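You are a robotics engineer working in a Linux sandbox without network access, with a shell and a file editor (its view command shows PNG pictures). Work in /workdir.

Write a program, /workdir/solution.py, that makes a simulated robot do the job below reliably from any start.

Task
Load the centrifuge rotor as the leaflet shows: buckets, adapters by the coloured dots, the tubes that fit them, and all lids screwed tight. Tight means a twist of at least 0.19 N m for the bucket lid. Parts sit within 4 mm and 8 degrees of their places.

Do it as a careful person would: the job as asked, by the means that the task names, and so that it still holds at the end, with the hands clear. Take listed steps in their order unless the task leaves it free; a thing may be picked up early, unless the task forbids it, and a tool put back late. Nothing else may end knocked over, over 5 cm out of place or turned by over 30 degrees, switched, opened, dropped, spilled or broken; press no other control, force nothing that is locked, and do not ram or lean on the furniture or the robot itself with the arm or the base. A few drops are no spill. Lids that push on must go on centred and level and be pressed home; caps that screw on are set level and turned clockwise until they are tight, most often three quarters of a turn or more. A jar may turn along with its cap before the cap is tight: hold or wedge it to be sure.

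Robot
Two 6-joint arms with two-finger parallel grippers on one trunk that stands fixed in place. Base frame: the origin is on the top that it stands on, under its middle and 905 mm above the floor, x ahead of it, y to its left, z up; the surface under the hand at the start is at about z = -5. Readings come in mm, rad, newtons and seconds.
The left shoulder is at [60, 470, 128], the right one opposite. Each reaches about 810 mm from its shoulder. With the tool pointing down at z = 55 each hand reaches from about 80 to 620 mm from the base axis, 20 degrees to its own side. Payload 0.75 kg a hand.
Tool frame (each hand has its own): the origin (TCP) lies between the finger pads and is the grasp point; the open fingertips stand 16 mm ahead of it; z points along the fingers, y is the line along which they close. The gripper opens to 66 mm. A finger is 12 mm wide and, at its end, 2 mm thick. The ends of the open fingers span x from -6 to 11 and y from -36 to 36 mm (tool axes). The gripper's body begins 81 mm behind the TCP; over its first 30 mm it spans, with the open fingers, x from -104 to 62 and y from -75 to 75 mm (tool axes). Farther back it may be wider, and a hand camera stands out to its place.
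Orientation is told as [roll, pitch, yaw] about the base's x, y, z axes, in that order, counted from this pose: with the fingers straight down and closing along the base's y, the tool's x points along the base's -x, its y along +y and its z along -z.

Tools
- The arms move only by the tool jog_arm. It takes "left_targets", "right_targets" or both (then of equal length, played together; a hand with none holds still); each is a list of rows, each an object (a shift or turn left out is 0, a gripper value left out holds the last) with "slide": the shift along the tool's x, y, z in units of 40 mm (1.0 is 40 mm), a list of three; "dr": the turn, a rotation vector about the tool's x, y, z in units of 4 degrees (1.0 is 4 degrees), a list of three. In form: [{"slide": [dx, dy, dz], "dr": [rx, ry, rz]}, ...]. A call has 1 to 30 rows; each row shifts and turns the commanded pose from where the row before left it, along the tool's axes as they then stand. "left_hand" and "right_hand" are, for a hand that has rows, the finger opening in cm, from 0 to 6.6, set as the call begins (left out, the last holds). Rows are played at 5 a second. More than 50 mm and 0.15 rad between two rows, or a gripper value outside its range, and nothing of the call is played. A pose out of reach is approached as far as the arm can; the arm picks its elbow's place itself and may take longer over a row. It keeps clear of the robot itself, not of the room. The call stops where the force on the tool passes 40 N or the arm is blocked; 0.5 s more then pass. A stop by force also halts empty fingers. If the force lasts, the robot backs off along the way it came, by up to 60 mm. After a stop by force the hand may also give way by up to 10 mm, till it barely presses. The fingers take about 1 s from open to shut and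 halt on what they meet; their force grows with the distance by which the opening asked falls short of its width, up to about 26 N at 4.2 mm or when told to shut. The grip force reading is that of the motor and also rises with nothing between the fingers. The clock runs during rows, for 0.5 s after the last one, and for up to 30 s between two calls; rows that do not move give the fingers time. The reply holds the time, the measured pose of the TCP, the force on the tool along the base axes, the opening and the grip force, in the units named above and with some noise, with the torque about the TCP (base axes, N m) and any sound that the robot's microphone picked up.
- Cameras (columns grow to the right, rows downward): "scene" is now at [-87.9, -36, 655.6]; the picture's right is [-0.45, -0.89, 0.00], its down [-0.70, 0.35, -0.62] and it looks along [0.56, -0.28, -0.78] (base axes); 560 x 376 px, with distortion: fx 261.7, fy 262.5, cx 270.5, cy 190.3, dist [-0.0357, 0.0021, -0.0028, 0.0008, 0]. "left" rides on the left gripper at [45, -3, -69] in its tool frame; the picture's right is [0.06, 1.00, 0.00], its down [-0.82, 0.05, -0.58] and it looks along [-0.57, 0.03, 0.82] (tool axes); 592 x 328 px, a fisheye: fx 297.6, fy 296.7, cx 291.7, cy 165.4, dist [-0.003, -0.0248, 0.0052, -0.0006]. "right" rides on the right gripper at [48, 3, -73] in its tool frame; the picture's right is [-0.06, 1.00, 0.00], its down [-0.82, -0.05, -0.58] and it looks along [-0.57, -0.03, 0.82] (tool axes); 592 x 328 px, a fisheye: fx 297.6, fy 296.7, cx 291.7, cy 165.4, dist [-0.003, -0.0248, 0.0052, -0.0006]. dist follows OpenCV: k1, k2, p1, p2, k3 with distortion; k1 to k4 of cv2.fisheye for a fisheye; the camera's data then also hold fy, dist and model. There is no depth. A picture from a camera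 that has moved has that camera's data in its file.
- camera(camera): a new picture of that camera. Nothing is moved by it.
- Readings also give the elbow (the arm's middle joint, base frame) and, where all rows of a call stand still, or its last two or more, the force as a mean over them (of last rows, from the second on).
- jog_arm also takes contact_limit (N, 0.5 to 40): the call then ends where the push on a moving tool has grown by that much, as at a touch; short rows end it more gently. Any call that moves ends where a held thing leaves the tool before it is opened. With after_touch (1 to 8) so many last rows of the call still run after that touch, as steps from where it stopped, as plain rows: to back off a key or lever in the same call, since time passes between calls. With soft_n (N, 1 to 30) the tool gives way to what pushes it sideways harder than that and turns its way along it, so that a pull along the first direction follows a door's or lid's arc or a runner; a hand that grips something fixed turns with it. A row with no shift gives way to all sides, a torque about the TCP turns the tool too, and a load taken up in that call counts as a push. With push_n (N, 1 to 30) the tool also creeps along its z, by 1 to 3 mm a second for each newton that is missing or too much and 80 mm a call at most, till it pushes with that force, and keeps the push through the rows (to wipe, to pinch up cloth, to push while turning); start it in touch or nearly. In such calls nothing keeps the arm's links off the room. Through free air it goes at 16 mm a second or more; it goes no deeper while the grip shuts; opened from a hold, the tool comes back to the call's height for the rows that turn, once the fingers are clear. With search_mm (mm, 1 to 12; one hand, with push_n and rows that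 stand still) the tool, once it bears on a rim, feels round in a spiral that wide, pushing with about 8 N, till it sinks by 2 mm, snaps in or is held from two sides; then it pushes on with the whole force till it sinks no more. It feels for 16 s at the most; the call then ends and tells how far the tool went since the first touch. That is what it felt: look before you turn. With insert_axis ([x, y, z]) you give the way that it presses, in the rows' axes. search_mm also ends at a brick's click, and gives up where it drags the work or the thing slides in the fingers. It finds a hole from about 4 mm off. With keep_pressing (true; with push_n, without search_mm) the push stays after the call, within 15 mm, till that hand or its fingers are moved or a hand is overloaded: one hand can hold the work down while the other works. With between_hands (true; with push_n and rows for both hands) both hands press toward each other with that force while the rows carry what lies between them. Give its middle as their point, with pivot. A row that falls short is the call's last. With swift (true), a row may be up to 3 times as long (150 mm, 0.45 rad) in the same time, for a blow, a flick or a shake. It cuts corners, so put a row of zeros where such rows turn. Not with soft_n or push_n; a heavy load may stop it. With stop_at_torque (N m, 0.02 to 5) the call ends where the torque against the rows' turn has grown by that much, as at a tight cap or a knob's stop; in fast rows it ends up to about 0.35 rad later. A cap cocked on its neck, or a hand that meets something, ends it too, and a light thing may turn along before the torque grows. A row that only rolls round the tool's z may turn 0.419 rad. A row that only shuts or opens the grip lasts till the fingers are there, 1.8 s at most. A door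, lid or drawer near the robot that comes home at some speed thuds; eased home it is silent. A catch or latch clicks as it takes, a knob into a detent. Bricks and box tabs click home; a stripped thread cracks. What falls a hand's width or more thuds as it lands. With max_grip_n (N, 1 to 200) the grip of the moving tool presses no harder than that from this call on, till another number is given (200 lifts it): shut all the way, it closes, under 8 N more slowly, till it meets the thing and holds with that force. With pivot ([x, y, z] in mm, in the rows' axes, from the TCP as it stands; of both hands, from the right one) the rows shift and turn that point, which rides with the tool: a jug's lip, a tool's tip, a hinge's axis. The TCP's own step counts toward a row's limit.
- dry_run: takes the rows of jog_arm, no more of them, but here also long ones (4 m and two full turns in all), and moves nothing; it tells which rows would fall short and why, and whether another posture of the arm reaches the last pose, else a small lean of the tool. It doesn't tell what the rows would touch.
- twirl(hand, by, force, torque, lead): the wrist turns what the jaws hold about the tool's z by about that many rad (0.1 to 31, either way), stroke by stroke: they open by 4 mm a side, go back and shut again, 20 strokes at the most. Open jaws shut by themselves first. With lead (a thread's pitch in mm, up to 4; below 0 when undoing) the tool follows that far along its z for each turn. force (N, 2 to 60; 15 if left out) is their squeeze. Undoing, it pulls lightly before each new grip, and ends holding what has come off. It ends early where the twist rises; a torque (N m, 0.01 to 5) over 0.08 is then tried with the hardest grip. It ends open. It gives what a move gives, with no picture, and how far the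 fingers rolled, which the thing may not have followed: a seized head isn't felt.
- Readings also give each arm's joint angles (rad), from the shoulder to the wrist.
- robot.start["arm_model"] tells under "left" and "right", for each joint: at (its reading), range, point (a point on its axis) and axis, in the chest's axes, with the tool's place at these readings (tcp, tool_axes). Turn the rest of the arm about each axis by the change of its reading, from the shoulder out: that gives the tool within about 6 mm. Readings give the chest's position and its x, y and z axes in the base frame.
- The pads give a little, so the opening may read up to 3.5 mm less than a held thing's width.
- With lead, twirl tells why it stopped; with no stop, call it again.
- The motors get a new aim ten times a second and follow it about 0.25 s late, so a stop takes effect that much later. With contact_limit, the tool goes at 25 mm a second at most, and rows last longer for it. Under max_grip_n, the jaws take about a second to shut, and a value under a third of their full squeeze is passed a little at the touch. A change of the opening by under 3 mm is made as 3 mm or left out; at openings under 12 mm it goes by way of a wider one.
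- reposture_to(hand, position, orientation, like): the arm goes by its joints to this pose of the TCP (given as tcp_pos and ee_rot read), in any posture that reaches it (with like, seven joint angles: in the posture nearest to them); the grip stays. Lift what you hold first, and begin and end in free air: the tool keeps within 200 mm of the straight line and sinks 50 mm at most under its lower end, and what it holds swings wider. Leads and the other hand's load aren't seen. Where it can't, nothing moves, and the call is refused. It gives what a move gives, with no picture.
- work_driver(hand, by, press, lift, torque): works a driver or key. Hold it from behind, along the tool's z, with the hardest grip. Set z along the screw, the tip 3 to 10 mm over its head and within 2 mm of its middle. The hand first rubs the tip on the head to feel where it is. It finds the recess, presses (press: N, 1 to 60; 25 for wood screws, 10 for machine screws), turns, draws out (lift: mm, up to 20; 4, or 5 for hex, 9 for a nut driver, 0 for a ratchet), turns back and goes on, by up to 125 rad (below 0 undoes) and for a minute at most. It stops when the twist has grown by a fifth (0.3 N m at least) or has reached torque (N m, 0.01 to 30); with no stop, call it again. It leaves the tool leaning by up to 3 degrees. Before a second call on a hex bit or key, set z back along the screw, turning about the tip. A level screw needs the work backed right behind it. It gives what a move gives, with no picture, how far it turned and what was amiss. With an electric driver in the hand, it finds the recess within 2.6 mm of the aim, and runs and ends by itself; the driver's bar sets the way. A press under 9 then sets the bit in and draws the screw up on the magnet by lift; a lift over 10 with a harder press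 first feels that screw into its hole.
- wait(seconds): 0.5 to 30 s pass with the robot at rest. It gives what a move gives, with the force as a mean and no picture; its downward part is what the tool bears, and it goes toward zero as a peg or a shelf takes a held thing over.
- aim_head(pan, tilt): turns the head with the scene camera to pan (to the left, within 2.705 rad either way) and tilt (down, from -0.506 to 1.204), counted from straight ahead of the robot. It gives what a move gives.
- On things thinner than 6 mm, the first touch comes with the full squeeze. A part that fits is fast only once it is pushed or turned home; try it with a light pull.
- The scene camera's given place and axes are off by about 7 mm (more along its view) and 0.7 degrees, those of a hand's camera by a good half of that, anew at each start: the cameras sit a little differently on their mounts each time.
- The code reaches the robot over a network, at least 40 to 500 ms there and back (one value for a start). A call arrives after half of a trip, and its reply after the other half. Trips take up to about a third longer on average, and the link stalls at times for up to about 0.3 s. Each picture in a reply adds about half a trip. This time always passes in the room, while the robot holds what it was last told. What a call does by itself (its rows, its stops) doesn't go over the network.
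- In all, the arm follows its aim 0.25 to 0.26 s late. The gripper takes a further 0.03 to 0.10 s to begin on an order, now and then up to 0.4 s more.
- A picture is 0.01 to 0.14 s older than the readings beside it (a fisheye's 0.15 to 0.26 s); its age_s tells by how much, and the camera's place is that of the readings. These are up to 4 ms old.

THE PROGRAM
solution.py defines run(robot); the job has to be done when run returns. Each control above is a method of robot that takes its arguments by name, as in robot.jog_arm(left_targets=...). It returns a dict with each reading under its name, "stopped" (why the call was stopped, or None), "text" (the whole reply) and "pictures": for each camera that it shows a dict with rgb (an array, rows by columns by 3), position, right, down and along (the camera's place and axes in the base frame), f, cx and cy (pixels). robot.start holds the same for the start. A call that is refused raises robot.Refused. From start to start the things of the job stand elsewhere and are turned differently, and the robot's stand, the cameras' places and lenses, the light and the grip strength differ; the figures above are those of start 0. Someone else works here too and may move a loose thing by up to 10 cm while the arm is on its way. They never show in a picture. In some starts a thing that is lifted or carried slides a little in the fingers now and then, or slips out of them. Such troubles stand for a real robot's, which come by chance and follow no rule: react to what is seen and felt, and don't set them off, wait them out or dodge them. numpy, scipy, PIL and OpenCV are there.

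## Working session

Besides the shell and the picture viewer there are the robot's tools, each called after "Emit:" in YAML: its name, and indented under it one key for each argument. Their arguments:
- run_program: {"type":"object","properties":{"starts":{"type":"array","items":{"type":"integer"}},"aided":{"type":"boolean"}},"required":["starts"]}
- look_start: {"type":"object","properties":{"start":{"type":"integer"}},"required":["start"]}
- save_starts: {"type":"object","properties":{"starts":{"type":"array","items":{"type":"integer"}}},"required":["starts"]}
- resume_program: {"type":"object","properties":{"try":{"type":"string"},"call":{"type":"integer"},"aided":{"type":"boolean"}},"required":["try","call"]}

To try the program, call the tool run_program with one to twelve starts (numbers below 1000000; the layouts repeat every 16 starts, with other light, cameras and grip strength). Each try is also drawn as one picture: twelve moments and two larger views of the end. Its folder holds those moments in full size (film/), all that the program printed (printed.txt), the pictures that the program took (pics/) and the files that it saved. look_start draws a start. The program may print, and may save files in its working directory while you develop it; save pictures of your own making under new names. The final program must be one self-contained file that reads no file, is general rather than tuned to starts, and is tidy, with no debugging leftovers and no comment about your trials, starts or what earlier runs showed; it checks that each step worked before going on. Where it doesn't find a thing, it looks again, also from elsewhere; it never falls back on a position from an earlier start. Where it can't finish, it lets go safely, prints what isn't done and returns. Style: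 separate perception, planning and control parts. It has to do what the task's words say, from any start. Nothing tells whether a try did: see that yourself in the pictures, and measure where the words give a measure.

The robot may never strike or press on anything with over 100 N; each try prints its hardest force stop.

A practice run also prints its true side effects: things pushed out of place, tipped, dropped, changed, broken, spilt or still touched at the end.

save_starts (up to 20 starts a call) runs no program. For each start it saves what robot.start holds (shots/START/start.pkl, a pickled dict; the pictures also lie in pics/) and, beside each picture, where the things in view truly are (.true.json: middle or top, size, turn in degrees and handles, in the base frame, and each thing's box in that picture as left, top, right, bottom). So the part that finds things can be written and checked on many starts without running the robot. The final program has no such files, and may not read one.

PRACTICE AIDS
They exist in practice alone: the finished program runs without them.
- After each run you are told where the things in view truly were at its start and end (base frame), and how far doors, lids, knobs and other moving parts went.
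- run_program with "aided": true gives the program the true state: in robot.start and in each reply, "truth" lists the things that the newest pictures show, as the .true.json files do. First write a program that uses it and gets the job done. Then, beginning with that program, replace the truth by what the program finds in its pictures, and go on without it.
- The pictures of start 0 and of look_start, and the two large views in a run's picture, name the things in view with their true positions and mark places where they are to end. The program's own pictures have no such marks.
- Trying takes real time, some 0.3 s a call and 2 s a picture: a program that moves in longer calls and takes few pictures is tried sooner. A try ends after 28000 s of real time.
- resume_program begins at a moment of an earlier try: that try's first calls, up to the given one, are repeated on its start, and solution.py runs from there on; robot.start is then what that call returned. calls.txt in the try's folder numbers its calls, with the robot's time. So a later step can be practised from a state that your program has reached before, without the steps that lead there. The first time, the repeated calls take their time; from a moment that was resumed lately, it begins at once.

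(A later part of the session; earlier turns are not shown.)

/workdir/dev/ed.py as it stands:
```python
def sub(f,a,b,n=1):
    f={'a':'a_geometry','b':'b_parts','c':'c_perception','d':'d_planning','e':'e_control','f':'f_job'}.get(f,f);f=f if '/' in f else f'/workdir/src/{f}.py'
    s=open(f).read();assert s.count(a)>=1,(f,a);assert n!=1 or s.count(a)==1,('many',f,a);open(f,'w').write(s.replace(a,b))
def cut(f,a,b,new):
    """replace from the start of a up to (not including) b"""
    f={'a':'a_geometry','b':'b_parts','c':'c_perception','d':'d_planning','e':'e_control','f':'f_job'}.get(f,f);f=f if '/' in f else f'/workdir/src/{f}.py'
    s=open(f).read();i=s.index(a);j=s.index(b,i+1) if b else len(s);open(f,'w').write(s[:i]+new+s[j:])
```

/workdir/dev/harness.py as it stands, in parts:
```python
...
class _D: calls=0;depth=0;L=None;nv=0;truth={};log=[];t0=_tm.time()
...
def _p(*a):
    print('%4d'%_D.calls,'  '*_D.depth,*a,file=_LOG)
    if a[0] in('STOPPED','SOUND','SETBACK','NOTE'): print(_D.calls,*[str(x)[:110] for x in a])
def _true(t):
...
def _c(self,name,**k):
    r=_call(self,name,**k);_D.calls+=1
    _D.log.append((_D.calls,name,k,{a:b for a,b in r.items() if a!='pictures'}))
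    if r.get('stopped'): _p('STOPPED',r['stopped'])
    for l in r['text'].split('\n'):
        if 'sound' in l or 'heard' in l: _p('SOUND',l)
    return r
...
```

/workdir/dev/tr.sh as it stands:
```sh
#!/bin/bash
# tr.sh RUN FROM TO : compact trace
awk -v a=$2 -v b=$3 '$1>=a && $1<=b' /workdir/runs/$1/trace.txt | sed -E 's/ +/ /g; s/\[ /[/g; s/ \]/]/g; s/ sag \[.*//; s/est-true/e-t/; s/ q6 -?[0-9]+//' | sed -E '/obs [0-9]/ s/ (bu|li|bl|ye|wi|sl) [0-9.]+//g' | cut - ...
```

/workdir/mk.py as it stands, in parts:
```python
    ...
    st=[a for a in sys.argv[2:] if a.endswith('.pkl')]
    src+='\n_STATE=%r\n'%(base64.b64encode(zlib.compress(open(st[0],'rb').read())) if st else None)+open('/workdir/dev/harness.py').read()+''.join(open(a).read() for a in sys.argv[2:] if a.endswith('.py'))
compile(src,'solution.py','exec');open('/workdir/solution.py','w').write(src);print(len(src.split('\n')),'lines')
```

Emit:
run_program:
  starts: [0,1,3,4,7,13]
  aided: true

```text
start 0: the program ran to its end; ended at 1054 s after 472 calls; force stops 0; side effects: none; picture: runs/015_start0/film.png
truly, at the start (base frame, mm): rotor bucket middle [300.0, -81.0, 38.0], turned 5.0 degrees; tube adapter middle [268.0, -420.0, 44.0], turned -85.0 degrees; wide culture tube middle [249.0, -592.0, 60.0], turned -85.0 degrees; rotor bucket middle [292.0, 19.0, 38.0], turned 5.0 degrees; tube adapter middle [358.0, -412.0, 44.0], turned -85.0 degrees; slim culture tube middle [311.0, -587.0, 60.0], turned -85.0 degrees; rotor bucket middle [390.0, -73.0, 38.0], turned 5.0 degrees; tube adapter middle [364.0, -492.0, 44.0], turned -85.0 degrees; wide culture tube middle [434.0, -577.0, 60.0], turned -85.0 degrees; rotor bucket middle [382.0, 26.0, 38.0], turned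 5.0 degrees; tube adapter middle [274.0, -499.0, 44.0], turned -85.0 degrees; slim culture tube middle [372.0, -582.0, 60.0], turned -85.0 degrees; bucket lid middle [211.0, -88.0, 30.0], turned -85.0 degrees; bucket lid middle [203.0, 7.0, 30.0], turned -85.0 degrees; bucket lid middle [240.0, 105.0, 30.0], turned -85.0 degrees; bucket lid middle [330.0, 112.0, 30.0], turned -85.0 degrees
truly, at the end (base frame, mm): rotor bucket middle [360.0, -199.0, 50.0], turned 48.0 degrees; tube adapter middle [366.0, -295.0, 60.0], turned -69.0 degrees; wide culture tube middle [366.0, -295.0, 78.0], turned -24.0 degrees; rotor bucket middle [270.0, -301.0, 50.0], turned 48.0 degrees; tube adapter middle [359.0, -199.0, 60.0], turned -67.0 degrees; slim culture tube middle [269.0, -301.0, 78.0], turned -23.0 degrees; rotor bucket middle [367.0, -296.0, 50.0], turned -42.0 degrees; tube adapter middle [267.0, -205.0, 60.0], turned -38.0 degrees; wide culture tube middle [266.0, -206.0, 78.0], turned -38.0 degrees; rotor bucket middle [266.0, -205.0, 50.0], turned -42.0 degrees; tube adapter middle [270.0, -301.0, 60.0], turned -37.0 degrees; slim culture tube middle [359.0, -200.0, 78.0], turned -37.0 degrees; bucket lid middle [211.0, -88.0, 30.0], turned -85.0 degrees; bucket lid middle [367.0, -296.0, 111.0], turned 128.0 degrees; bucket lid middle [240.0, 105.0, 30.0], turned -85.0 degrees; bucket lid middle [330.0, 112.0, 30.0], turned -85.0 degrees
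 asked; the commanded pose is now the measured one
319 STOPPED stopped in row 3 (right hand): the torque grew by the amount asked; the commanded pose is now the measured one
320 STOPPED stopped in row 3 (right hand): the torque grew by the amount asked; the commanded pose is now the measured one
321 STOPPED stopped in row 4 (right hand): the torque grew by the amount asked; the commanded pose is now the measured one
322 STOPPED stopped in row 4 (right hand): the torque grew by the amount asked; the commanded pose is now the measured one
323 STOPPED stopped in row 3 (right hand): the torque grew by the amount asked; the commanded pose is now the measured one
332 STOPPED stopped in row 3 (right hand): the torque grew by the amount asked; the commanded pose is now the measured one
333 STOPPED stopped in row 3 (right hand): the torque grew by the amount asked; the commanded pose is now the measured one
334 STOPPED stopped in row 3 (right hand): the torque grew by the amount asked; the commanded pose is now the measured one
335 STOPPED stopped in row 3 (right hand): the torque grew by the amount asked; the commanded pose is now the measured one
336 STOPPED stopped in row 3 (right hand): the torque grew by the amount asked; the commanded pose is now the measured one
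337 STOPPED stopped in row 3 (right hand): the torque grew by the amount asked; the commanded pose is now the measured one
338 STOPPED stopped in row 3 (right hand): the torque grew by the amount asked; the commanded pose is now the measured one
339 STOPPED stopped in row 3 (right hand): the torque grew by the amount asked; the commanded pose is now the measured one
340 STOPPED stopped in row 3 (right hand): the torque grew by the amount asked; the commanded pose is now the measured one
341 STOPPED stopped in row 3 (right hand): the torque grew by the amount asked; the commanded pose is now the measured one
342 STOPPED stopped in row 3 (right hand): the torque grew by the amount asked; the commanded pose is now the measured one
343 STOPPED stopped in row 3 (right hand): the torque grew by the amount asked; the commanded pose is now the measured one
344 STOPPED stopped in row 4 (right hand): the torque grew by the amount asked; the commanded pose is now the measured one
345 STOPPED stopped in row 5 (right hand): the held thing left the tool; the commanded pose is now the measured one
467 SETBACK the lid does not get tight
472 SETBACK a lid is not found
Not done: a lid is not found
calls 472 wall 1171

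start 1: the program ran to its end; ended at 1539 s after 683 calls; force stops 4, the hardest at 50 N; side effects: none; picture: runs/015_start1/film.png
truly, at the start (base frame, mm): rotor bucket middle [293.0, -26.0, 33.0], turned 8.0 degrees; tube adapter middle [282.0, -367.0, 39.0], turned -82.0 degrees; wide culture tube middle [273.0, -539.0, 56.0], turned -82.0 degrees; rotor bucket middle [279.0, 73.0, 33.0], turned 8.0 degrees; tube adapter middle [371.0, -354.0, 39.0], turned -82.0 degrees; slim culture tube middle [335.0, -531.0, 56.0], turned -82.0 degrees; rotor bucket middle [382.0, -14.0, 33.0], turned 8.0 degrees; tube adapter middle [382.0, -433.0, 39.0], turned -82.0 degrees; wide culture tube middle [458.0, -513.0, 56.0], turned -82.0 degrees; rotor bucket middle [368.0, 85.0, 33.0], turned 8.0 degrees; tube adapter middle [293.0, -446.0, 39.0], turned -82.0 degrees; slim culture tube middle [396.0, -522.0, 56.0], turned -82.0 degrees; bucket lid middle [204.0, -39.0, 25.0], turned -82.0 degrees; bucket lid middle [191.0, 55.0, 25.0], turned -82.0 degrees; bucket lid middle [222.0, 155.0, 25.0], turned -82.0 degrees; bucket lid middle [311.0, 168.0, 25.0], turned -82.0 degrees
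truly, at the end (base frame, mm): rotor bucket middle [265.0, -251.0, 45.0], turned 46.0 degrees; tube adapter middle [264.0, -155.0, 55.0], turned -64.0 degrees; wide culture tube middle [265.0, -155.0, 74.0], turned -21.0 degrees; rotor bucket middle [264.0, -155.0, 45.0], turned -44.0 degrees; tube adapter middle [265.0, -252.0, 55.0], turned -64.0 degrees; slim culture tube middle [265.0, -253.0, 74.0], turned -34.0 degrees; rotor bucket middle [364.0, -151.0, 52.0], turned -141.0 degrees; tube adapter middle [363.0, -248.0, 55.0], turned -50.0 degrees; wide culture tube middle [363.0, -248.0, 74.0], turned -3.0 degrees; rotor bucket middle [362.0, -249.0, 45.0], turned 136.0 degrees; tube adapter middle [361.0, -156.0, 60.0], turned -36.0 degrees; slim culture tube middle [355.0, -164.0, 76.0], turned -27.0 degrees; bucket lid middle [347.0, -177.0, 104.0], turned 140.0 degrees; bucket lid middle [362.0, -249.0, 106.0], turned 144.0 degrees; bucket lid middle [265.0, -251.0, 106.0], turned 131.0 degrees; bucket lid middle [92.0, -101.0, 21.0], turned 45.0 degrees
ow the measured one
619 STOPPED stopped in row 3 (right hand): the torque grew by the amount asked; the commanded pose is now the measured one
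620 STOPPED stopped in row 3 (right hand): the torque grew by the amount asked; the commanded pose is now the measured one
621 STOPPED stopped in row 3 (right hand): the torque grew by the amount asked; the commanded pose is now the measured one
622 STOPPED stopped in row 3 (right hand): the torque grew by the amount asked; the commanded pose is now the measured one
623 STOPPED stopped in row 3 (right hand): the torque grew by the amount asked; the commanded pose is now the measured one
624 STOPPED stopped in row 3 (right hand): the torque grew by the amount asked; the commanded pose is now the measured one
625 STOPPED stopped in row 3 (right hand): the torque grew by the amount asked; the commanded pose is now the measured one
626 STOPPED stopped in row 3 (right hand): the torque grew by the amount asked; the commanded pose is now the measured one
627 STOPPED stopped in row 3 (right hand): the torque grew by the amount asked; the commanded pose is now the measured one
628 STOPPED stopped in row 3 (right hand): the torque grew by the amount asked; the commanded pose is now the measured one
629 STOPPED stopped in row 3 (right hand): the torque grew by the amount asked; the commanded pose is now the measured one
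641 STOPPED stopped in row 4 (right hand): the torque grew by the amount asked; the commanded pose is now the measured one
642 STOPPED stopped in row 3 (right hand): the torque grew by the amount asked; the commanded pose is now the measured one
643 STOPPED stopped in row 4 (right hand): the torque grew by the amount asked; the commanded pose is now the measured one
644 STOPPED stopped in row 9 (right hand): the held thing left the tool; the commanded pose is now the measured one
651 STOPPED stopped in row 6 (right hand): the force on the tool passed its limit at 40 N (the readings are from after the
651 SETBACK the right arm stopped: stopped in row 6 (right hand): the force on the tool passed its limit at 40 N (the read
683 STOPPED stopped in row 5 (right hand): the held thing left the tool; the commanded pose is now the measured one
683 SETBACK the right arm stopped: stopped in row 5 (right hand): the held thing left the tool; the commanded pose is now 
Not done: the right arm stopped: stopped in row 5 (right hand): the held thing left the tool; the commanded pose is now the measured one
calls 683 wall 1885

start 3: the program ran to its end; ended at 842 s after 427 calls; force stops 2, the hardest at 50 N; side effects: rotor lid2 is still touched; picture: runs/015_start3/film.png
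truly, at the start (base frame, mm): rotor bucket middle [311.0, -169.0, 42.0], turned 7.0 degrees; tube adapter middle [294.0, -509.0, 48.0], turned -83.0 degrees; wide culture tube middle [282.0, -682.0, 65.0], turned -83.0 degrees; rotor bucket middle [298.0, -70.0, 42.0], turned 7.0 degrees; tube adapter middle [383.0, -498.0, 48.0], turned -83.0 degrees; slim culture tube middle [344.0, -674.0, 65.0], turned -83.0 degrees; rotor bucket middle [400.0, -158.0, 42.0], turned 7.0 degrees; tube adapter middle [393.0, -577.0, 48.0], turned -83.0 degrees; wide culture tube middle [467.0, -658.0, 65.0], turned -83.0 degrees; rotor bucket middle [388.0, -59.0, 42.0], turned 7.0 degrees; tube adapter middle [304.0, -588.0, 48.0], turned -83.0 degrees; slim culture tube middle [405.0, -666.0, 65.0], turned -83.0 degrees; bucket lid middle [222.0, -180.0, 34.0], turned -83.0 degrees; bucket lid middle [210.0, -86.0, 34.0], turned -83.0 degrees; bucket lid middle [242.0, 14.0, 34.0], turned -83.0 degrees; bucket lid middle [332.0, 25.0, 34.0], turned -83.0 degrees
truly, at the end (base frame, mm): rotor bucket middle [215.0, -352.0, 61.0], turned 12.0 degrees; tube adapter middle [261.0, -263.0, 64.0], turned -65.0 degrees; wide culture tube middle [305.0, -393.0, 82.0], turned -50.0 degrees; rotor bucket middle [347.0, -305.0, 54.0], turned 20.0 degrees; tube adapter middle [346.0, -305.0, 64.0], turned -77.0 degrees; slim culture tube middle [229.0, -343.0, 84.0], turned -63.0 degrees; rotor bucket middle [261.0, -263.0, 54.0], turned -70.0 degrees; tube adapter middle [305.0, -393.0, 64.0], turned -80.0 degrees; wide culture tube middle [261.0, -263.0, 82.0], turned 40.0 degrees; rotor bucket middle [305.0, -392.0, 54.0], turned -71.0 degrees; tube adapter middle [220.0, -349.0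, 69.0], turned -62.0 degrees; slim culture tube middle [345.0, -306.0, 82.0], turned -47.0 degrees; bucket lid middle [242.0, -335.0, 113.0], turned 120.0 degrees; bucket lid middle [373.0, -280.0, 167.0], turned -49.0 degrees; bucket lid middle [241.0, 16.0, 34.0], turned -83.0 degrees; bucket lid middle [330.0, 27.0, 34.0], turned -83.0 degrees
322 NOTE reconsidered lid [-0.3  0.2  1.4] [-1.6  1.1  0. ]
330 STOPPED stopped in row 20 (right hand): the torque grew by the amount asked; the commanded pose is now the measured on
331 STOPPED stopped in row 3 (right hand): the torque grew by the amount asked; the commanded pose is now the measured one
332 STOPPED stopped in row 4 (right hand): the torque grew by the amount asked; the commanded pose is now the measured one
333 STOPPED stopped in row 4 (right hand): the torque grew by the amount asked; the commanded pose is now the measured one
334 STOPPED stopped in row 3 (right hand): the torque grew by the amount asked; the commanded pose is now the measured one
335 STOPPED stopped in row 3 (right hand): the torque grew by the amount asked; the commanded pose is now the measured one
336 STOPPED stopped in row 3 (right hand): the torque grew by the amount asked; the commanded pose is now the measured one
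337 STOPPED stopped in row 3 (right hand): the torque grew by the amount asked; the commanded pose is now the measured one
338 STOPPED stopped in row 3 (right hand): the torque grew by the amount asked; the commanded pose is now the measured one
339 STOPPED stopped in row 4 (right hand): the torque grew by the amount asked; the commanded pose is now the measured one
340 STOPPED stopped in row 4 (right hand): the torque grew by the amount asked; the commanded pose is now the measured one
341 STOPPED stopped in row 3 (right hand): the torque grew by the amount asked; the commanded pose is now the measured one
342 STOPPED stopped in row 3 (right hand): the torque grew by the amount asked; the commanded pose is now the measured one
343 STOPPED stopped in row 4 (right hand): the torque grew by the amount asked; the commanded pose is now the measured one
389 STOPPED stopped in row 1 (right hand): the force on the tool passed its limit at 50 N (the readings are from after the
412 STOPPED stopped in row 4 (right hand): the force on the tool passed its limit at 45 N (the readings are from after the
412 SETBACK the right arm stopped: stopped in row 4 (right hand): the force on the tool passed its limit at 45 N (the read
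427 SETBACK the lid is not seen in the fingers
427 SETBACK holding
Not done: holding
calls 427 wall 1136

start 4: the program ran to its end; ended at 133 s after 57 calls; force stops 0; side effects: rotor bucket3 is still touched; picture: runs/015_start4/film.png
truly, at the start (base frame, mm): rotor bucket middle [314.0, -111.0, 38.0], turned 11.0 degrees; tube adapter middle [322.0, -451.0, 44.0], turned -79.0 degrees; wide culture tube middle [323.0, -624.0, 60.0], turned -79.0 degrees; rotor bucket middle [294.0, -13.0, 38.0], turned 11.0 degrees; tube adapter middle [410.0, -433.0, 44.0], turned -79.0 degrees; slim culture tube middle [384.0, -612.0, 60.0], turned -79.0 degrees; rotor bucket middle [402.0, -93.0, 38.0], turned 11.0 degrees; tube adapter middle [426.0, -512.0, 44.0], turned -79.0 degrees; wide culture tube middle [506.0, -587.0, 60.0], turned -79.0 degrees; rotor bucket middle [382.0, 5.0, 38.0], turned 11.0 degrees; tube adapter middle [338.0, -530.0, 44.0], turned -79.0 degrees; slim culture tube middle [445.0, -600.0, 60.0], turned -79.0 degrees; bucket lid middle [226.0, -129.0, 30.0], turned -79.0 degrees; bucket lid middle [207.0, -36.0, 30.0], turned -79.0 degrees; bucket lid middle [232.0, 66.0, 30.0], turned -79.0 degrees; bucket lid middle [320.0, 84.0, 30.0], turned -79.0 degrees
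truly, at the end (base frame, mm): rotor bucket middle [330.0, -86.0, 38.0], turned 11.0 degrees; tube adapter middle [322.0, -451.0, 44.0], turned -79.0 degrees; wide culture tube middle [323.0, -624.0, 60.0], turned -79.0 degrees; rotor bucket middle [311.0, -334.0, 50.0], turned 56.0 degrees; tube adapter middle [410.0, -433.0, 44.0], turned -79.0 degrees; rotor bucket middle [402.0, -93.0, 63.0], turned 12.0 degrees; tube adapter middle [426.0, -512.0, 44.0], turned -79.0 degrees; rotor bucket middle [382.0, 5.0, 38.0], turned 11.0 degrees; tube adapter middle [338.0, -530.0, 44.0], turned -79.0 degrees; bucket lid middle [226.0, -129.0, 30.0], turned -79.0 degrees; bucket lid middle [207.0, -36.0, 30.0], turned -79.0 degrees; bucket lid middle [232.0, 66.0, 30.0], turned -79.0 degrees; bucket lid middle [320.0, 84.0, 30.0], turned -79.0 degrees; centrifuge rotor middle [348.0, -277.0, 35.0], turned -79.0 degrees; rotor tray middle [348.0, -277.0, 1.0], turned -79.0 degrees; conical flask middle [597.0, 44.0, 82.0], turned 106.0 degrees
40 NOTE reconsidered bucket [-0.2 -0.4  2.5] [ 0.1  0.1 -0.6]
57 SETBACK there is no free way for the right arm
57 SETBACK holding
Not done: holding
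calls 57 wall 140

start 7: the program ran to its end; ended at 1278 s after 546 calls; force stops 1, the hardest at 42 N; side effects: none; picture: runs/015_start7/film.png
truly, at the start (base frame, mm): rotor bucket middle [292.0, -83.0, 34.0], turned 4.0 degrees; tube adapter middle [257.0, -422.0, 40.0], turned -86.0 degrees; wide culture tube middle [236.0, -594.0, 56.0], turned -86.0 degrees; rotor bucket middle [284.0, 17.0, 34.0], turned 4.0 degrees; tube adapter middle [346.0, -415.0, 40.0], turned -86.0 degrees; slim culture tube middle [298.0, -589.0, 56.0], turned -86.0 degrees; rotor bucket middle [382.0, -77.0, 34.0], turned 4.0 degrees; tube adapter middle [352.0, -495.0, 40.0], turned -86.0 degrees; wide culture tube middle [422.0, -580.0, 56.0], turned -86.0 degrees; rotor bucket middle [374.0, 23.0, 34.0], turned 4.0 degrees; tube adapter middle [262.0, -501.0, 40.0], turned -86.0 degrees; slim culture tube middle [360.0, -585.0, 56.0], turned -86.0 degrees; bucket lid middle [202.0, -90.0, 26.0], turned -86.0 degrees; bucket lid middle [195.0, 5.0, 26.0], turned -86.0 degrees; bucket lid middle [233.0, 103.0, 26.0], turned -86.0 degrees; bucket lid middle [323.0, 110.0, 26.0], turned -86.0 degrees
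truly, at the end (base frame, mm): rotor bucket middle [342.0, -188.0, 53.0], turned 63.0 degrees; tube adapter middle [352.0, -289.0, 60.0], turned -62.0 degrees; wide culture tube middle [345.0, -287.0, 78.0], turned -14.0 degrees; rotor bucket middle [259.0, -301.0, 46.0], turned 54.0 degrees; tube adapter middle [337.0, -192.0, 61.0], turned -38.0 degrees; slim culture tube middle [259.0, -300.0, 74.0], turned -17.0 degrees; rotor bucket middle [356.0, -290.0, 51.0], turned -39.0 degrees; tube adapter middle [245.0, -206.0, 56.0], turned -32.0 degrees; wide culture tube middle [244.0, -206.0, 74.0], turned 28.0 degrees; rotor bucket middle [245.0, -206.0, 46.0], turned -36.0 degrees; tube adapter middle [259.0, -301.0, 56.0], turned -47.0 degrees; slim culture tube middle [329.0, -199.0, 76.0], turned -11.0 degrees; bucket lid middle [317.0, -210.0, 104.0], turned 151.0 degrees; bucket lid middle [336.0, -285.0, 109.0], turned 131.0 degrees; bucket lid middle [232.0, 103.0, 26.0], turned -86.0 degrees; bucket lid middle [322.0, 109.0, 26.0], turned -86.0 degrees
1 STOPPED stopped in row 4 (right hand): the torque grew by the amount asked; the commanded pose is now the measured one
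362 STOPPED stopped in row 4 (right hand): the torque grew by the amount asked; the commanded pose is now the measured one
363 STOPPED stopped in row 5 (right hand): the held thing left the tool; the commanded pose is now the measured one
370 STOPPED stopped in row 5 (right hand): the force on the tool passed its limit at 42 N (the readings are from after the
370 SETBACK the right arm stopped: stopped in row 5 (right hand): the force on the tool passed its limit at 42 N (the read
399 NOTE reconsidered lid [ 0.4  1.  -0.5] [-0.7  3.1 -0.1]
407 STOPPED stopped in row 21 (right hand): the torque grew by the amount asked; the commanded pose is now the measured on
408 STOPPED stopped in row 3 (right hand): the torque grew by the amount asked; the commanded pose is now the measured one
409 STOPPED stopped in row 4 (right hand): the torque grew by the amount asked; the commanded pose is now the measured one
410 STOPPED stopped in row 4 (right hand): the torque grew by the amount asked; the commanded pose is now the measured one
411 STOPPED stopped in row 3 (right hand): the torque grew by the amount asked; the commanded pose is now the measured one
412 STOPPED stopped in row 3 (right hand): the torque grew by the amount asked; the commanded pose is now the measured one
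413 STOPPED stopped in row 3 (right hand): the torque grew by the amount asked; the commanded pose is now the measured one
414 STOPPED stopped in row 3 (right hand): the torque grew by the amount asked; the commanded pose is now the measured one
415 STOPPED stopped in row 3 (right hand): the torque grew by the amount asked; the commanded pose is now the measured one
416 STOPPED stopped in row 4 (right hand): the torque grew by the amount asked; the commanded pose is now the measured one
417 STOPPED stopped in row 3 (right hand): the torque grew by the amount asked; the commanded pose is now the measured one
418 STOPPED stopped in row 3 (right hand): the torque grew by the amount asked; the commanded pose is now the measured one
419 STOPPED stopped in row 3 (right hand): the torque grew by the amount asked; the commanded pose is now the measured one
420 STOPPED stopped in row 3 (right hand): the held thing left the tool; the commanded pose is now the measured one
541 SETBACK the lid does not get tight
546 SETBACK a lid is not found
Not done: a lid is not found
calls 546 wall 1521

start 13: the program ran to its end; ended at 214 s after 108 calls; force stops 0; side effects: rotor bucket4 is still touched; picture: runs/015_start13/film.png
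truly, at the start (base frame, mm): rotor bucket middle [274.0, -157.0, 34.0], turned 8.0 degrees; tube adapter middle [264.0, -498.0, 40.0], turned -82.0 degrees; wide culture tube middle [256.0, -671.0, 57.0], turned -82.0 degrees; rotor bucket middle [260.0, -59.0, 34.0], turned 8.0 degrees; tube adapter middle [353.0, -485.0, 40.0], turned -82.0 degrees; slim culture tube middle [317.0, -662.0, 57.0], turned -82.0 degrees; rotor bucket middle [363.0, -144.0, 34.0], turned 8.0 degrees; tube adapter middle [364.0, -564.0, 40.0], turned -82.0 degrees; wide culture tube middle [440.0, -643.0, 57.0], turned -82.0 degrees; rotor bucket middle [349.0, -45.0, 34.0], turned 8.0 degrees; tube adapter middle [275.0, -577.0, 40.0], turned -82.0 degrees; slim culture tube middle [379.0, -653.0, 57.0], turned -82.0 degrees; bucket lid middle [185.0, -171.0, 26.0], turned -82.0 degrees; bucket lid middle [171.0, -77.0, 26.0], turned -82.0 degrees; bucket lid middle [202.0, 24.0, 26.0], turned -82.0 degrees; bucket lid middle [291.0, 37.0, 26.0], turned -82.0 degrees
truly, at the end (base frame, mm): rotor bucket middle [341.0, -271.0, 46.0], turned 54.0 degrees; tube adapter middle [264.0, -498.0, 40.0], turned -82.0 degrees; wide culture tube middle [256.0, -671.0, 57.0], turned -82.0 degrees; rotor bucket middle [260.0, -381.0, 46.0], turned 54.0 degrees; tube adapter middle [353.0, -484.0, 40.0], turned -82.0 degrees; slim culture tube middle [317.0, -662.0, 57.0], turned -82.0 degrees; rotor bucket middle [363.0, -144.0, 34.0], turned 8.0 degrees; tube adapter middle [365.0, -564.0, 40.0], turned -82.0 degrees; wide culture tube middle [440.0, -643.0, 57.0], turned -82.0 degrees; rotor bucket middle [354.0, -366.0, 127.0], turned -48.0 degrees; tube adapter middle [275.0, -577.0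, 40.0], turned -82.0 degrees; slim culture tube middle [379.0, -652.0, 57.0], turned -82.0 degrees; bucket lid middle [185.0, -171.0, 26.0], turned -82.0 degrees; bucket lid middle [171.0, -77.0, 26.0], turned -82.0 degrees; bucket lid middle [202.0, 24.0, 26.0], turned -82.0 degrees; bucket lid middle [291.0, 37.0, 26.0], turned -82.0 degrees
108 SETBACK the bucket does not go in
108 SETBACK holding
Not done: holding
calls 108 wall 239
```

```bash
cd /workdir && python3 - <<'EOF'
exec(open('/workdir/dev/ed.py').read())
sub('/workdir/dev/harness.py',"if a[0] in('STOPPED','SOUND','SETBACK','NOTE'): print(_D.calls,*[str(x)[:110] for x in a])","if a[0] in('SOUND','SETBACK'): print(_D.calls,*[str(x)[:60] for x in a[1:]])")
sub('/workdir/dev/harness.py',"_p('STOPPED',r['stopped'])","_p('STOPPED',r['stopped'][11:18],r['stopped'].split(':')[1][:50] if ':' in r['stopped'] else r['stopped'])")
EOF
sed -i -E 's/stopped in (row [0-9]+) \(right hand\): (.{20}).*/\1 \2/' runs/015_start*/trace.txt; dev/tr.sh 015_start0 283 362 | sed -E 's/ err \[[^]]*\]//' 
```

```text
 283 go r 7 [215.4 4.2 53.9] [0. -0.1 -0.2] F [0.4 0. 3.2] Tz -0.01 w 65.9
 285 go r 4 [215.8 4.5 78.2] [-0.3 0. 0.] F [1.3 1. -8.4] Tz 0.00 w 55.8 foot 24.1 e-t [11.7 -1.9 -0.3] tilt 0.3/0 yaw -85
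 286 obs 84 li* 0.72
 286 lid moved [-0.1 0.5 0.5] [0. 0.4 0.] at [215.5 4.5 24.6] e-t [11.7 -1.4 0.2] tilt 0.5/0 yaw -85
 286 > put_lid
 287 go r 21 [379.5 -295.3 207.7] [-0.1 -0.1 -0.2] F [11. 8.9 4.5] Tz -0.05 w 55.8 foot 153.9 e-t [11.7 -1.3 0.5] tilt 0.3/0 yaw -50
 288 obs 85 ro 0.99 li* 0.56
 288 lid moved [-0.1 0.6 0.2] [0.7 -0.1 -0.1] at [379.6 -294.5 154.1] e-t [11.4 -1.1 0.7] tilt 1.1/0 yaw -50
 289 go r 7 [378.4 -296.4 176.] [0.3 -0.3 0.4] F [1.7 0.9 4.7] Tz -0.07 w 55.8 foot 122.0 e-t [11.6 -1.1 0.6] tilt 0.7/0 yaw -49
 289 > line_up
 290 go r 4 [379.1 -295.7 156.9] [-0.2 0.2 0.2] F [1. -0.8 5.] Tz -0.00 w 55.8 foot 102.9 e-t [12. -1.6 1.5] tilt 0.3/1 yaw -49
 291 obs 86 ro 1.00 li* 0.57
 291 lid moved [0.4 0.4 -0.2] [0.5 -0.3 0.] at [379.3 -295.2 102.7] e-t [12.3 -1.5 1.3] tilt 0.7/1 yaw -49
 292 go r 2 [379.3 -295.4 147.2] [0.1 -0.2 -0.4] F [1.6 0.4 4.] Tz 0.01 w 55.8 foot 93.2 e-t [12.4 -1.4 0.8] tilt 0.5/1 yaw -50
 293 go r 2 [378.9 -295.4 139.7] [0.1 -0.3 -0.] F [2.5 1.7 10.5] Tz -0.06 w 55.8 foot 85.7 e-t [12. -1.3 1.3] tilt 0.5/1 yaw -50
 294 go r 1 [378.9 -295.2 139.6] [0.1 -0.3 -0.] F [2.6 2.2 14.6] Tz -0.04 w 55.8 foot 85.6 e-t [12. -1.1 1.2] tilt 0.5/1 yaw -50
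 294 > tighten
 295 go r 26 [378.1 -294.9 138.9] [-0. 0. 0.] F [0.3 1.3 1.9] Tz 0.11 w 55.8 foot 84.9 e-t [12.4 -1.1 1.5] tilt 1.2/1 yaw -153
 296 go r 26 [377.7 -294.8 138.3] [-0. 0.1 0.1] F [0.9 0.4 1.5] Tz 0.07 w 55.8 foot 84.3 e-t [11.6 -2.1 0.9] tilt 1.3/1 yaw 104
 297 go r 11 [377.4 -295.3 138.5] [-0.3 0.1 -0.1] F [-4.1 -2.7 -3.] Tz 0.09 w 55.8 foot 84.5 e-t [12.2 -1.7 1.1] tilt 1.3/1 yaw 64
 299 go r 6 [377.8 -294.7 183.9] [-0.1 0.3 0.5] F [0.9 0.9 -7.4] Tz -0.02 w 65.9
 299 > inspect_slot
 300 obs 87 ro 0.97 li* 0.64
 300 lid moved [0.2 -0.3 0.3] [0.3 0.9 -0.] at [376.9 -296.6 84.8] e-t [11.9 -0.2 2.3] tilt 1.9/0 yaw 64
 300 slot bucket [-0.9 1.2 12.1] e-t [12.9 1.3 1.3] tilt 1.0/0 yaw 1
 300 slot blue adapter [-1.1 1.7 15.8] e-t [13.2 0.9 1.] tilt 0.9/0 yaw -66
 300 slot wide tube [-1.5 1.4 21.8] e-t [13.8 0.7 1.3] tilt 0.9/0 yaw -21
 300 slot lid [-0.5 -1.7 84.5] e-t [11.9 -0.2 2.3] tilt 1.9/0 yaw 64
 302 go r 51 [379.3 -295.8 174.3] [0. -0. -0.2] F [0.7 1. 5.4] Tz -0.06 w 65.9
 303 go r 4 [379.3 -295.7 158.3] [-0.1 0.1 0.2] F [0.5 0.6 4.7] Tz -0.04 w 65.9
 304 go r 5 [378.6 -296.2 137.2] [0.1 -0.3 -0.4] F [2. 0.4 4.2] Tz -0.01 w 65.9
 306 go r 26 [379.3 -295.6 136.9] [0.1 -0.2 0.3] F [5.7 3.9 5.6] Tz 0.07 w 55.4 foot 84.5 e-t [11.7 -1.8 2.1] tilt 1.4/2 yaw -38
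 307 go r 26 [379.1 -295.2 136.8] [0. -0. 0.2] F [1.7 1.1 0.9] Tz 0.08 w 55.4 foot 84.4 e-t [11.6 -1.4 2.] tilt 1.1/2 yaw -141
 308 STOPPED row 22 the torque grew by t
 308 go r 26 [379.4 -295.3 136.4] [0.4 0.1 20.1] F [2.3 2. 0.2] Tz -0.01 w 55.4 foot 84.0 e-t [12. -0.6 2.6] tilt 1.4/1 yaw 136
 309 STOPPED row 3 the torque grew by t
 309 go r 12 [379.4 -295.2 136.4] [0.9 0.3 42.5] F [2.6 2.4 0.6] Tz -0.26 w 55.4 foot 84.0 e-t [12. -0.5 2.6] tilt 1.4/1 yaw 133
 310 STOPPED row 4 the torque grew by t
 310 go r 11 [379.5 -295.4 136.4] [0.6 0.3 36.6] F [2.8 1.5 0.7] Tz -0.02 w 55.4 foot 84.0 e-t [12.1 -0.7 2.6] tilt 1.4/1 yaw 130
 311 STOPPED row 3 the torque grew by t
 311 go r 9 [379.5 -295.5 136.4] [0.6 0.4 32.9] F [2.2 1.5 -0.4] Tz 0.00 w 55.0 foot 84.0 e-t [12.1 -1.8 2.6] tilt 1.5/2 yaw 131
 312 STOPPED row 3 the torque grew by t
 312 go r 9 [379.7 -295.4 136.4] [0.7 0.2 31.7] F [2.1 1.2 0.] Tz -0.02 w 55.0 foot 84.0 e-t [12.3 -1.7 2.6] tilt 1.3/2 yaw 131
 313 STOPPED row 3 the torque grew by t
 313 go r 9 [379.5 -294.4 136.4] [0.7 0.2 32.2] F [1.7 1.7 0.2] Tz -0.00 w 55.4 foot 83.9 e-t [12.1 -0.7 2.5] tilt 1.2/2 yaw 131
 314 STOPPED row 3 the torque grew by t
 314 go r 8 [379.2 -294. 136.4] [0.5 0.3 26.4] F [1.9 2.5 1.] Tz -0.02 w 55.4 foot 83.9 e-t [12.8 0.8 2.5] tilt 1.2/1 yaw 131
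 315 STOPPED row 3 the torque grew by t
 315 go r 8 [379.6 -293. 136.4] [0.5 0.1 26.9] F [1.3 2.2 -0.3] Tz -0.00 w 55.4 foot 83.9 e-t [13.3 1.8 2.5] tilt 1.1/1 yaw 131
 316 STOPPED row 3 the torque grew by t
 316 go r 8 [379.5 -292.6 136.6] [0.5 0.1 25.4] F [1.5 2.3 0.3] Tz -0.22 w 55.4 foot 84.1 e-t [14.2 3.2 2.7] tilt 1.1/0 yaw 131
 317 STOPPED row 4 the torque grew by t
 317 go r 6 [380.2 -291.7 136.4] [0.4 -0.1 19.7] F [1.3 2.7 -1.6] Tz -0.10 w 54.6 foot 84.0 e-t [14.9 4.2 2.6] tilt 0.9/0 yaw 131
 318 STOPPED row 4 the torque grew by t
 318 go r 5 [380. -291.5 136.5] [0.2 0. 14.6] F [1.3 1.9 0.5] Tz -0.02 w 54.2 foot 84.1 e-t [15.8 4.4 2.7] tilt 0.9/1 yaw 131
 319 STOPPED row 3 the torque grew by t
 319 go r 5 [380.2 -290.9 136.7] [0.2 -0.2 14.4] F [1.7 2.2 -0.3] Tz -0.01 w 54.2 foot 84.2 e-t [16.1 5. 2.8] tilt 0.6/2 yaw 131
 320 STOPPED row 3 the torque grew by t
 320 go r 3 [380.9 -290.5 136.5] [0.3 -0.1 8.6] F [2.2 2.2 1.4] Tz -0.26 w 53.8 foot 84.1 e-t [17.8 6.6 3.7] tilt 0.5/3 yaw 131
 321 STOPPED row 4 the torque grew by t
 321 go r 3 [381.8 -290. 137.7] [0. -0.2 6.7] F [-0.9 0.3 -0.4] Tz -0.35 w 51.9 foot 85.3 e-t [19.7 8.1 3.9] tilt 0.3/4 yaw 132
 322 STOPPED row 4 the torque grew by t
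 322 go r 2 [382.1 -290. 137.7] [-0. -0.1 3.3] F [2.9 2.1 0.5] Tz 0.03 w 51.9 foot 85.3 e-t [20. 7. 3.9] tilt 0.2/4 yaw 129
 323 STOPPED row 3 the torque grew by t
 323 go r 2 [382.6 -289.2 137.9] [0.2 -0.2 4.4] F [2.1 2.2 -0.5] Tz -0.18 w 51.1 foot 85.4 e-t [21.6 7.9 4.] tilt 0.1/4 yaw 131
 325 go r 6 [382.5 -290. 188.1] [0.3 -0.6 0.2] F [2.5 0.7 -7.1] Tz -0.02 w 65.9
 325 > inspect_slot
 326 obs 88 ro 0.98 li* 0.41
 326 lid moved [-2. -3.5 0.1] [0.6 0.1 0.] at [380.6 -292.5 85.5] e-t [14.7 2.1 5.1] tilt 0.7/0 yaw 130
 326 slot bucket [-0.8 -2.3 12.1] e-t [10.8 -2.9 1.4] tilt 1.5/0 yaw 1
 326 slot blue adapter [-0.9 -1.8 15.8] e-t [11.2 -3.3 1.1] tilt 1.4/0 yaw -66
 326 slot wide tube [-1.3 -2.2 21.8] e-t [10.8 -3.7 1.3] tilt 1.4/0 yaw -20
 326 slot lid [-0.3 3.8 85.3] e-t [14.7 2.1 5.1] tilt 0.7/0 yaw 130
 328 go r 51 [382.6 -292.8 177.4] [0.4 -0.5 0.] F [8.6 3.9 3.5] Tz -0.04 w 65.9
 329 go r 4 [379.8 -293.1 157.] [-0. 0. 0.3] F [-4.5 -2.2 -0.3] Tz -0.00 w 65.9
 330 go r 4 [380.3 -294. 139.2] [-0.2 0. 0.3] F [0.8 1.2 5.] Tz -0.04 w 65.9
 332 STOPPED row 3 the torque grew by t
 332 go r 26 [382. -294.9 138.6] [-0.1 -1.5 100.9] F [2.8 2.9 -1.1] Tz -0.22 w 55.4 foot 85.2 e-t [15.9 -0.7 4.8] tilt 0.7/0 yaw 131
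 333 STOPPED row 3 the torque grew by t
 333 go r 26 [382.2 -295.2 138.6] [-0.3 -1.2 99.5] F [2.6 2.1 0.1] Tz -0.16 w 55.0 foot 85.2 e-t [16.1 -0. 4.8] tilt 0.7/0 yaw 131
 334 STOPPED row 3 the torque grew by t
 334 go r 26 [382.6 -295.2 138.7] [-0.3 -1.3 100.1] F [2.4 1.5 0.2] Tz -0.04 w 55.0 foot 85.3 e-t [16.6 -1. 4.9] tilt 0.8/0 yaw 131
 335 STOPPED row 3 the torque grew by t
 335 go r 26 [383.1 -295.2 138.7] [-0.7 -1.4 100.8] F [1.2 2.3 1.] Tz -0.02 w 55.0 foot 85.3 e-t [17.1 -0.9 4.9] tilt 0.8/0 yaw 131
 336 STOPPED row 3 the torque grew by t
 336 go r 26 [384. -295.1 138.8] [-0.9 -1.5 100.5] F [2.8 1.9 1.6] Tz -0.14 w 55.0 foot 85.4 e-t [18.2 -0.8 5.] tilt 1.1/0 yaw 131
 337 STOPPED row 3 the torque grew by t
 337 go r 26 [385. -295.4 138.7] [-1.6 -1.6 100.3] F [1.1 2.1 1.8] Tz -0.10 w 54.6 foot 85.3 e-t [19.3 -1.1 4.9] tilt 1.2/0 yaw 131
 338 STOPPED row 3 the torque grew by t
 338 go r 26 [386.3 -296.4 138.9] [-2. -1.5 100.] F [2.6 3. 2.1] Tz -0.18 w 53.8 foot 85.5 e-t [20.7 -2.1 5.1] tilt 1.4/0 yaw 131
 339 STOPPED row 3 the torque grew by t
 339 go r 26 [387.9 -296.8 139.2] [-2.6 -1.4 99.2] F [6.1 4. 3.2] Tz -0.19 w 53.0 foot 85.8 e-t [22.4 -2.6 5.4] tilt 1.7/0 yaw 131
 340 STOPPED row 3 the torque grew by t
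 340 go r 26 [388.7 -297.6 139.] [-3.1 -1.1 100.3] F [3.1 3.4 2.] Tz -0.14 w 53.0 foot 85.6 e-t [24.3 -3.4 5.2] tilt 1.9/1 yaw 131
 341 STOPPED row 3 the torque grew by t
 341 go r 26 [389. -298. 138.9] [-3.6 -0.8 101.3] F [3.2 2. 2.3] Tz 0.00 w 53.0 foot 85.6 e-t [23.7 -3.8 5.1] tilt 2.0/1 yaw 129
 342 STOPPED row 3 the torque grew by t
 342 go r 26 [389.1 -297.8 138.8] [-3.8 -0.5 102.7] F [2.4 1.5 1.5] Tz 0.01 w 52.3 foot 85.5 e-t [24.8 -3.8 5.] tilt 2.1/1 yaw 130
 343 STOPPED row 3 the torque grew by t
 343 go r 26 [391.4 -299.8 139.] [-4.1 -0.6 100.3] F [4.4 1.2 2.7] Tz -0.21 w 49.1 foot 85.6 e-t [28.4 -5.7 5.2] tilt 2.5/1 yaw 130
 344 STOPPED row 4 the torque grew by t
 344 go r 26 [394.8 -303.7 139.8] [-5.1 -0.2 94.6] F [1. -1.4 0.4] Tz -0.23 w 43.7 foot 86.5 e-t [33. -10.9 6.] tilt 3.1/2 yaw 130
 345 STOPPED row 5 the held thing left 
 345 go r 12 [399.5 -307.6 144.9] [-1.8 -0.9 30.4] F [2.7 0.9 1.8] Tz -0.02 w 0.0 foot 91.6 e-t [38.1 -22.7 9.1] tilt 4.2/9 yaw 131
 346 go r 8 [400.2 -309. 144.9] [-0.1 -0.1 0.3] F [4.5 0.2 0.9] Tz 0.01 w 0.0 foot 91.6 e-t [37.9 -25.1 9.1] tilt 4.2/10 yaw 131
 347 go r 2 [400.5 -309.5 145.1] [-0.2 -0. 0.2] F [-3.1 -2.9 -3.8] Tz 0.06 w 0.0 foot 91.9 e-t [37.2 -25.7 9.4] tilt 4.3/10 yaw 131
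 349 go r 6 [397.6 -308.5 196.4] [0.2 -0.6 0.] F [2. -0.5 -6.6] Tz -0.01 w 65.9
 349 > inspect_slot
 350 obs 89 ro 0.67 li* 0.14
 350 lid moved [0. 0. 0.] [-0. -0. 0.] at [404.4 -310. 91.9] e-t [48.2 -21.7 9.4] tilt 4.3/15 yaw 130
 350 slot bucket [-0.8 -2.3 12.1] e-t [8.9 -1.9 -2.6] tilt 1.5/15 yaw 1
 350 slot blue adapter [-0.9 -1.8 15.8] e-t [12.2 -3.3 -1.9] tilt 1.4/15 yaw -68
 350 slot wide tube [-1.2 -2.2 21.8] e-t [16.8 -5.7 -1.7] tilt 1.4/15 yaw -22
 350 slot lid [29.2 5.8 91.6] e-t [48.2 -21.7 9.4] tilt 4.3/15 yaw 130
 351 go r 16 [398. -309.8 182.3] [0.2 -0.3 0.2] F [0.8 0.4 4.8] Tz -0.05 w 65.9
 352 go r 4 [399.2 -309. 164.5] [0.1 -0.2 -0.2] F [0.6 0.3 5.7] Tz 0.04 w 65.9
 353 go r 4 [400.4 -309.2 146.2] [0.2 -0.2 0.2] F [0.5 1.2 6.7] Tz -0.02 w 65.9
 355 go r 18 [403.2 -309.9 146.7] [-1.3 -0.3 -0.4] F [0. 0.9 1.9] Tz 0.02 w 0.0 foot 91.6 e-t [42.2 -14.4 10.1] tilt 3.6/6 yaw 129
 356 go r 5 [403.7 -316.1 146.8] [-1.1 0.2 0.] F [4.5 2.7 5.] Tz -0.01 w 0.0 foot 91.7 e-t [41.3 -18.6 10.2] tilt 3.7/5 yaw 128
 357 go r 3 [404.2 -321.9 146.4] [-1.1 0.2 0.2] F [1. 0.8 1.1] Tz -0.03 w 0.0 foot 91.3 e-t [39.2 -23.6 10.8] tilt 4.0/1 yaw 129
 358 go r 3 [404.6 -328.4 146.9] [-1.3 0.2 0.2] F [-0.8 -0.6 0.4] Tz 0.03 w 0.0 foot 91.9 e-t [39. -30.5 11.4] tilt 4.6/0 yaw 129
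 359 go r 3 [404.4 -334.3 147.] [-1.2 0.3 0.1] F [0.3 0.6 0.6] Tz 0.05 w 0.0 foot 92.0 e-t [39.2 -36.7 11.5] tilt 5.2/0 yaw 129
 360 go r 2 [404.8 -339.8 147.5] [-1. 0.1 0.1] F [1.7 2.3 2.5] Tz 0.03 w 0.0 foot 92.5 e-t [39.8 -42.7 12.] tilt 6.0/0 yaw 129
 361 go r 3 [404.8 -345. 147.7] [-1.1 0.3 0.] F [3.7 1.8 3.4] Tz 0.03 w 0.0 foot 92.8 e-t [40.3 -48.5 12.2] tilt 6.8/0 yaw 129
 362 go r 26 [403.3 -352.2 146.1] [-1.4 0.4 0.1] F [1.5 1. 2.6] Tz 0.02 w 0.0 foot 92.1 e-t [40.1 -60.3 11.3] tilt 9.6/0 yaw 129
```

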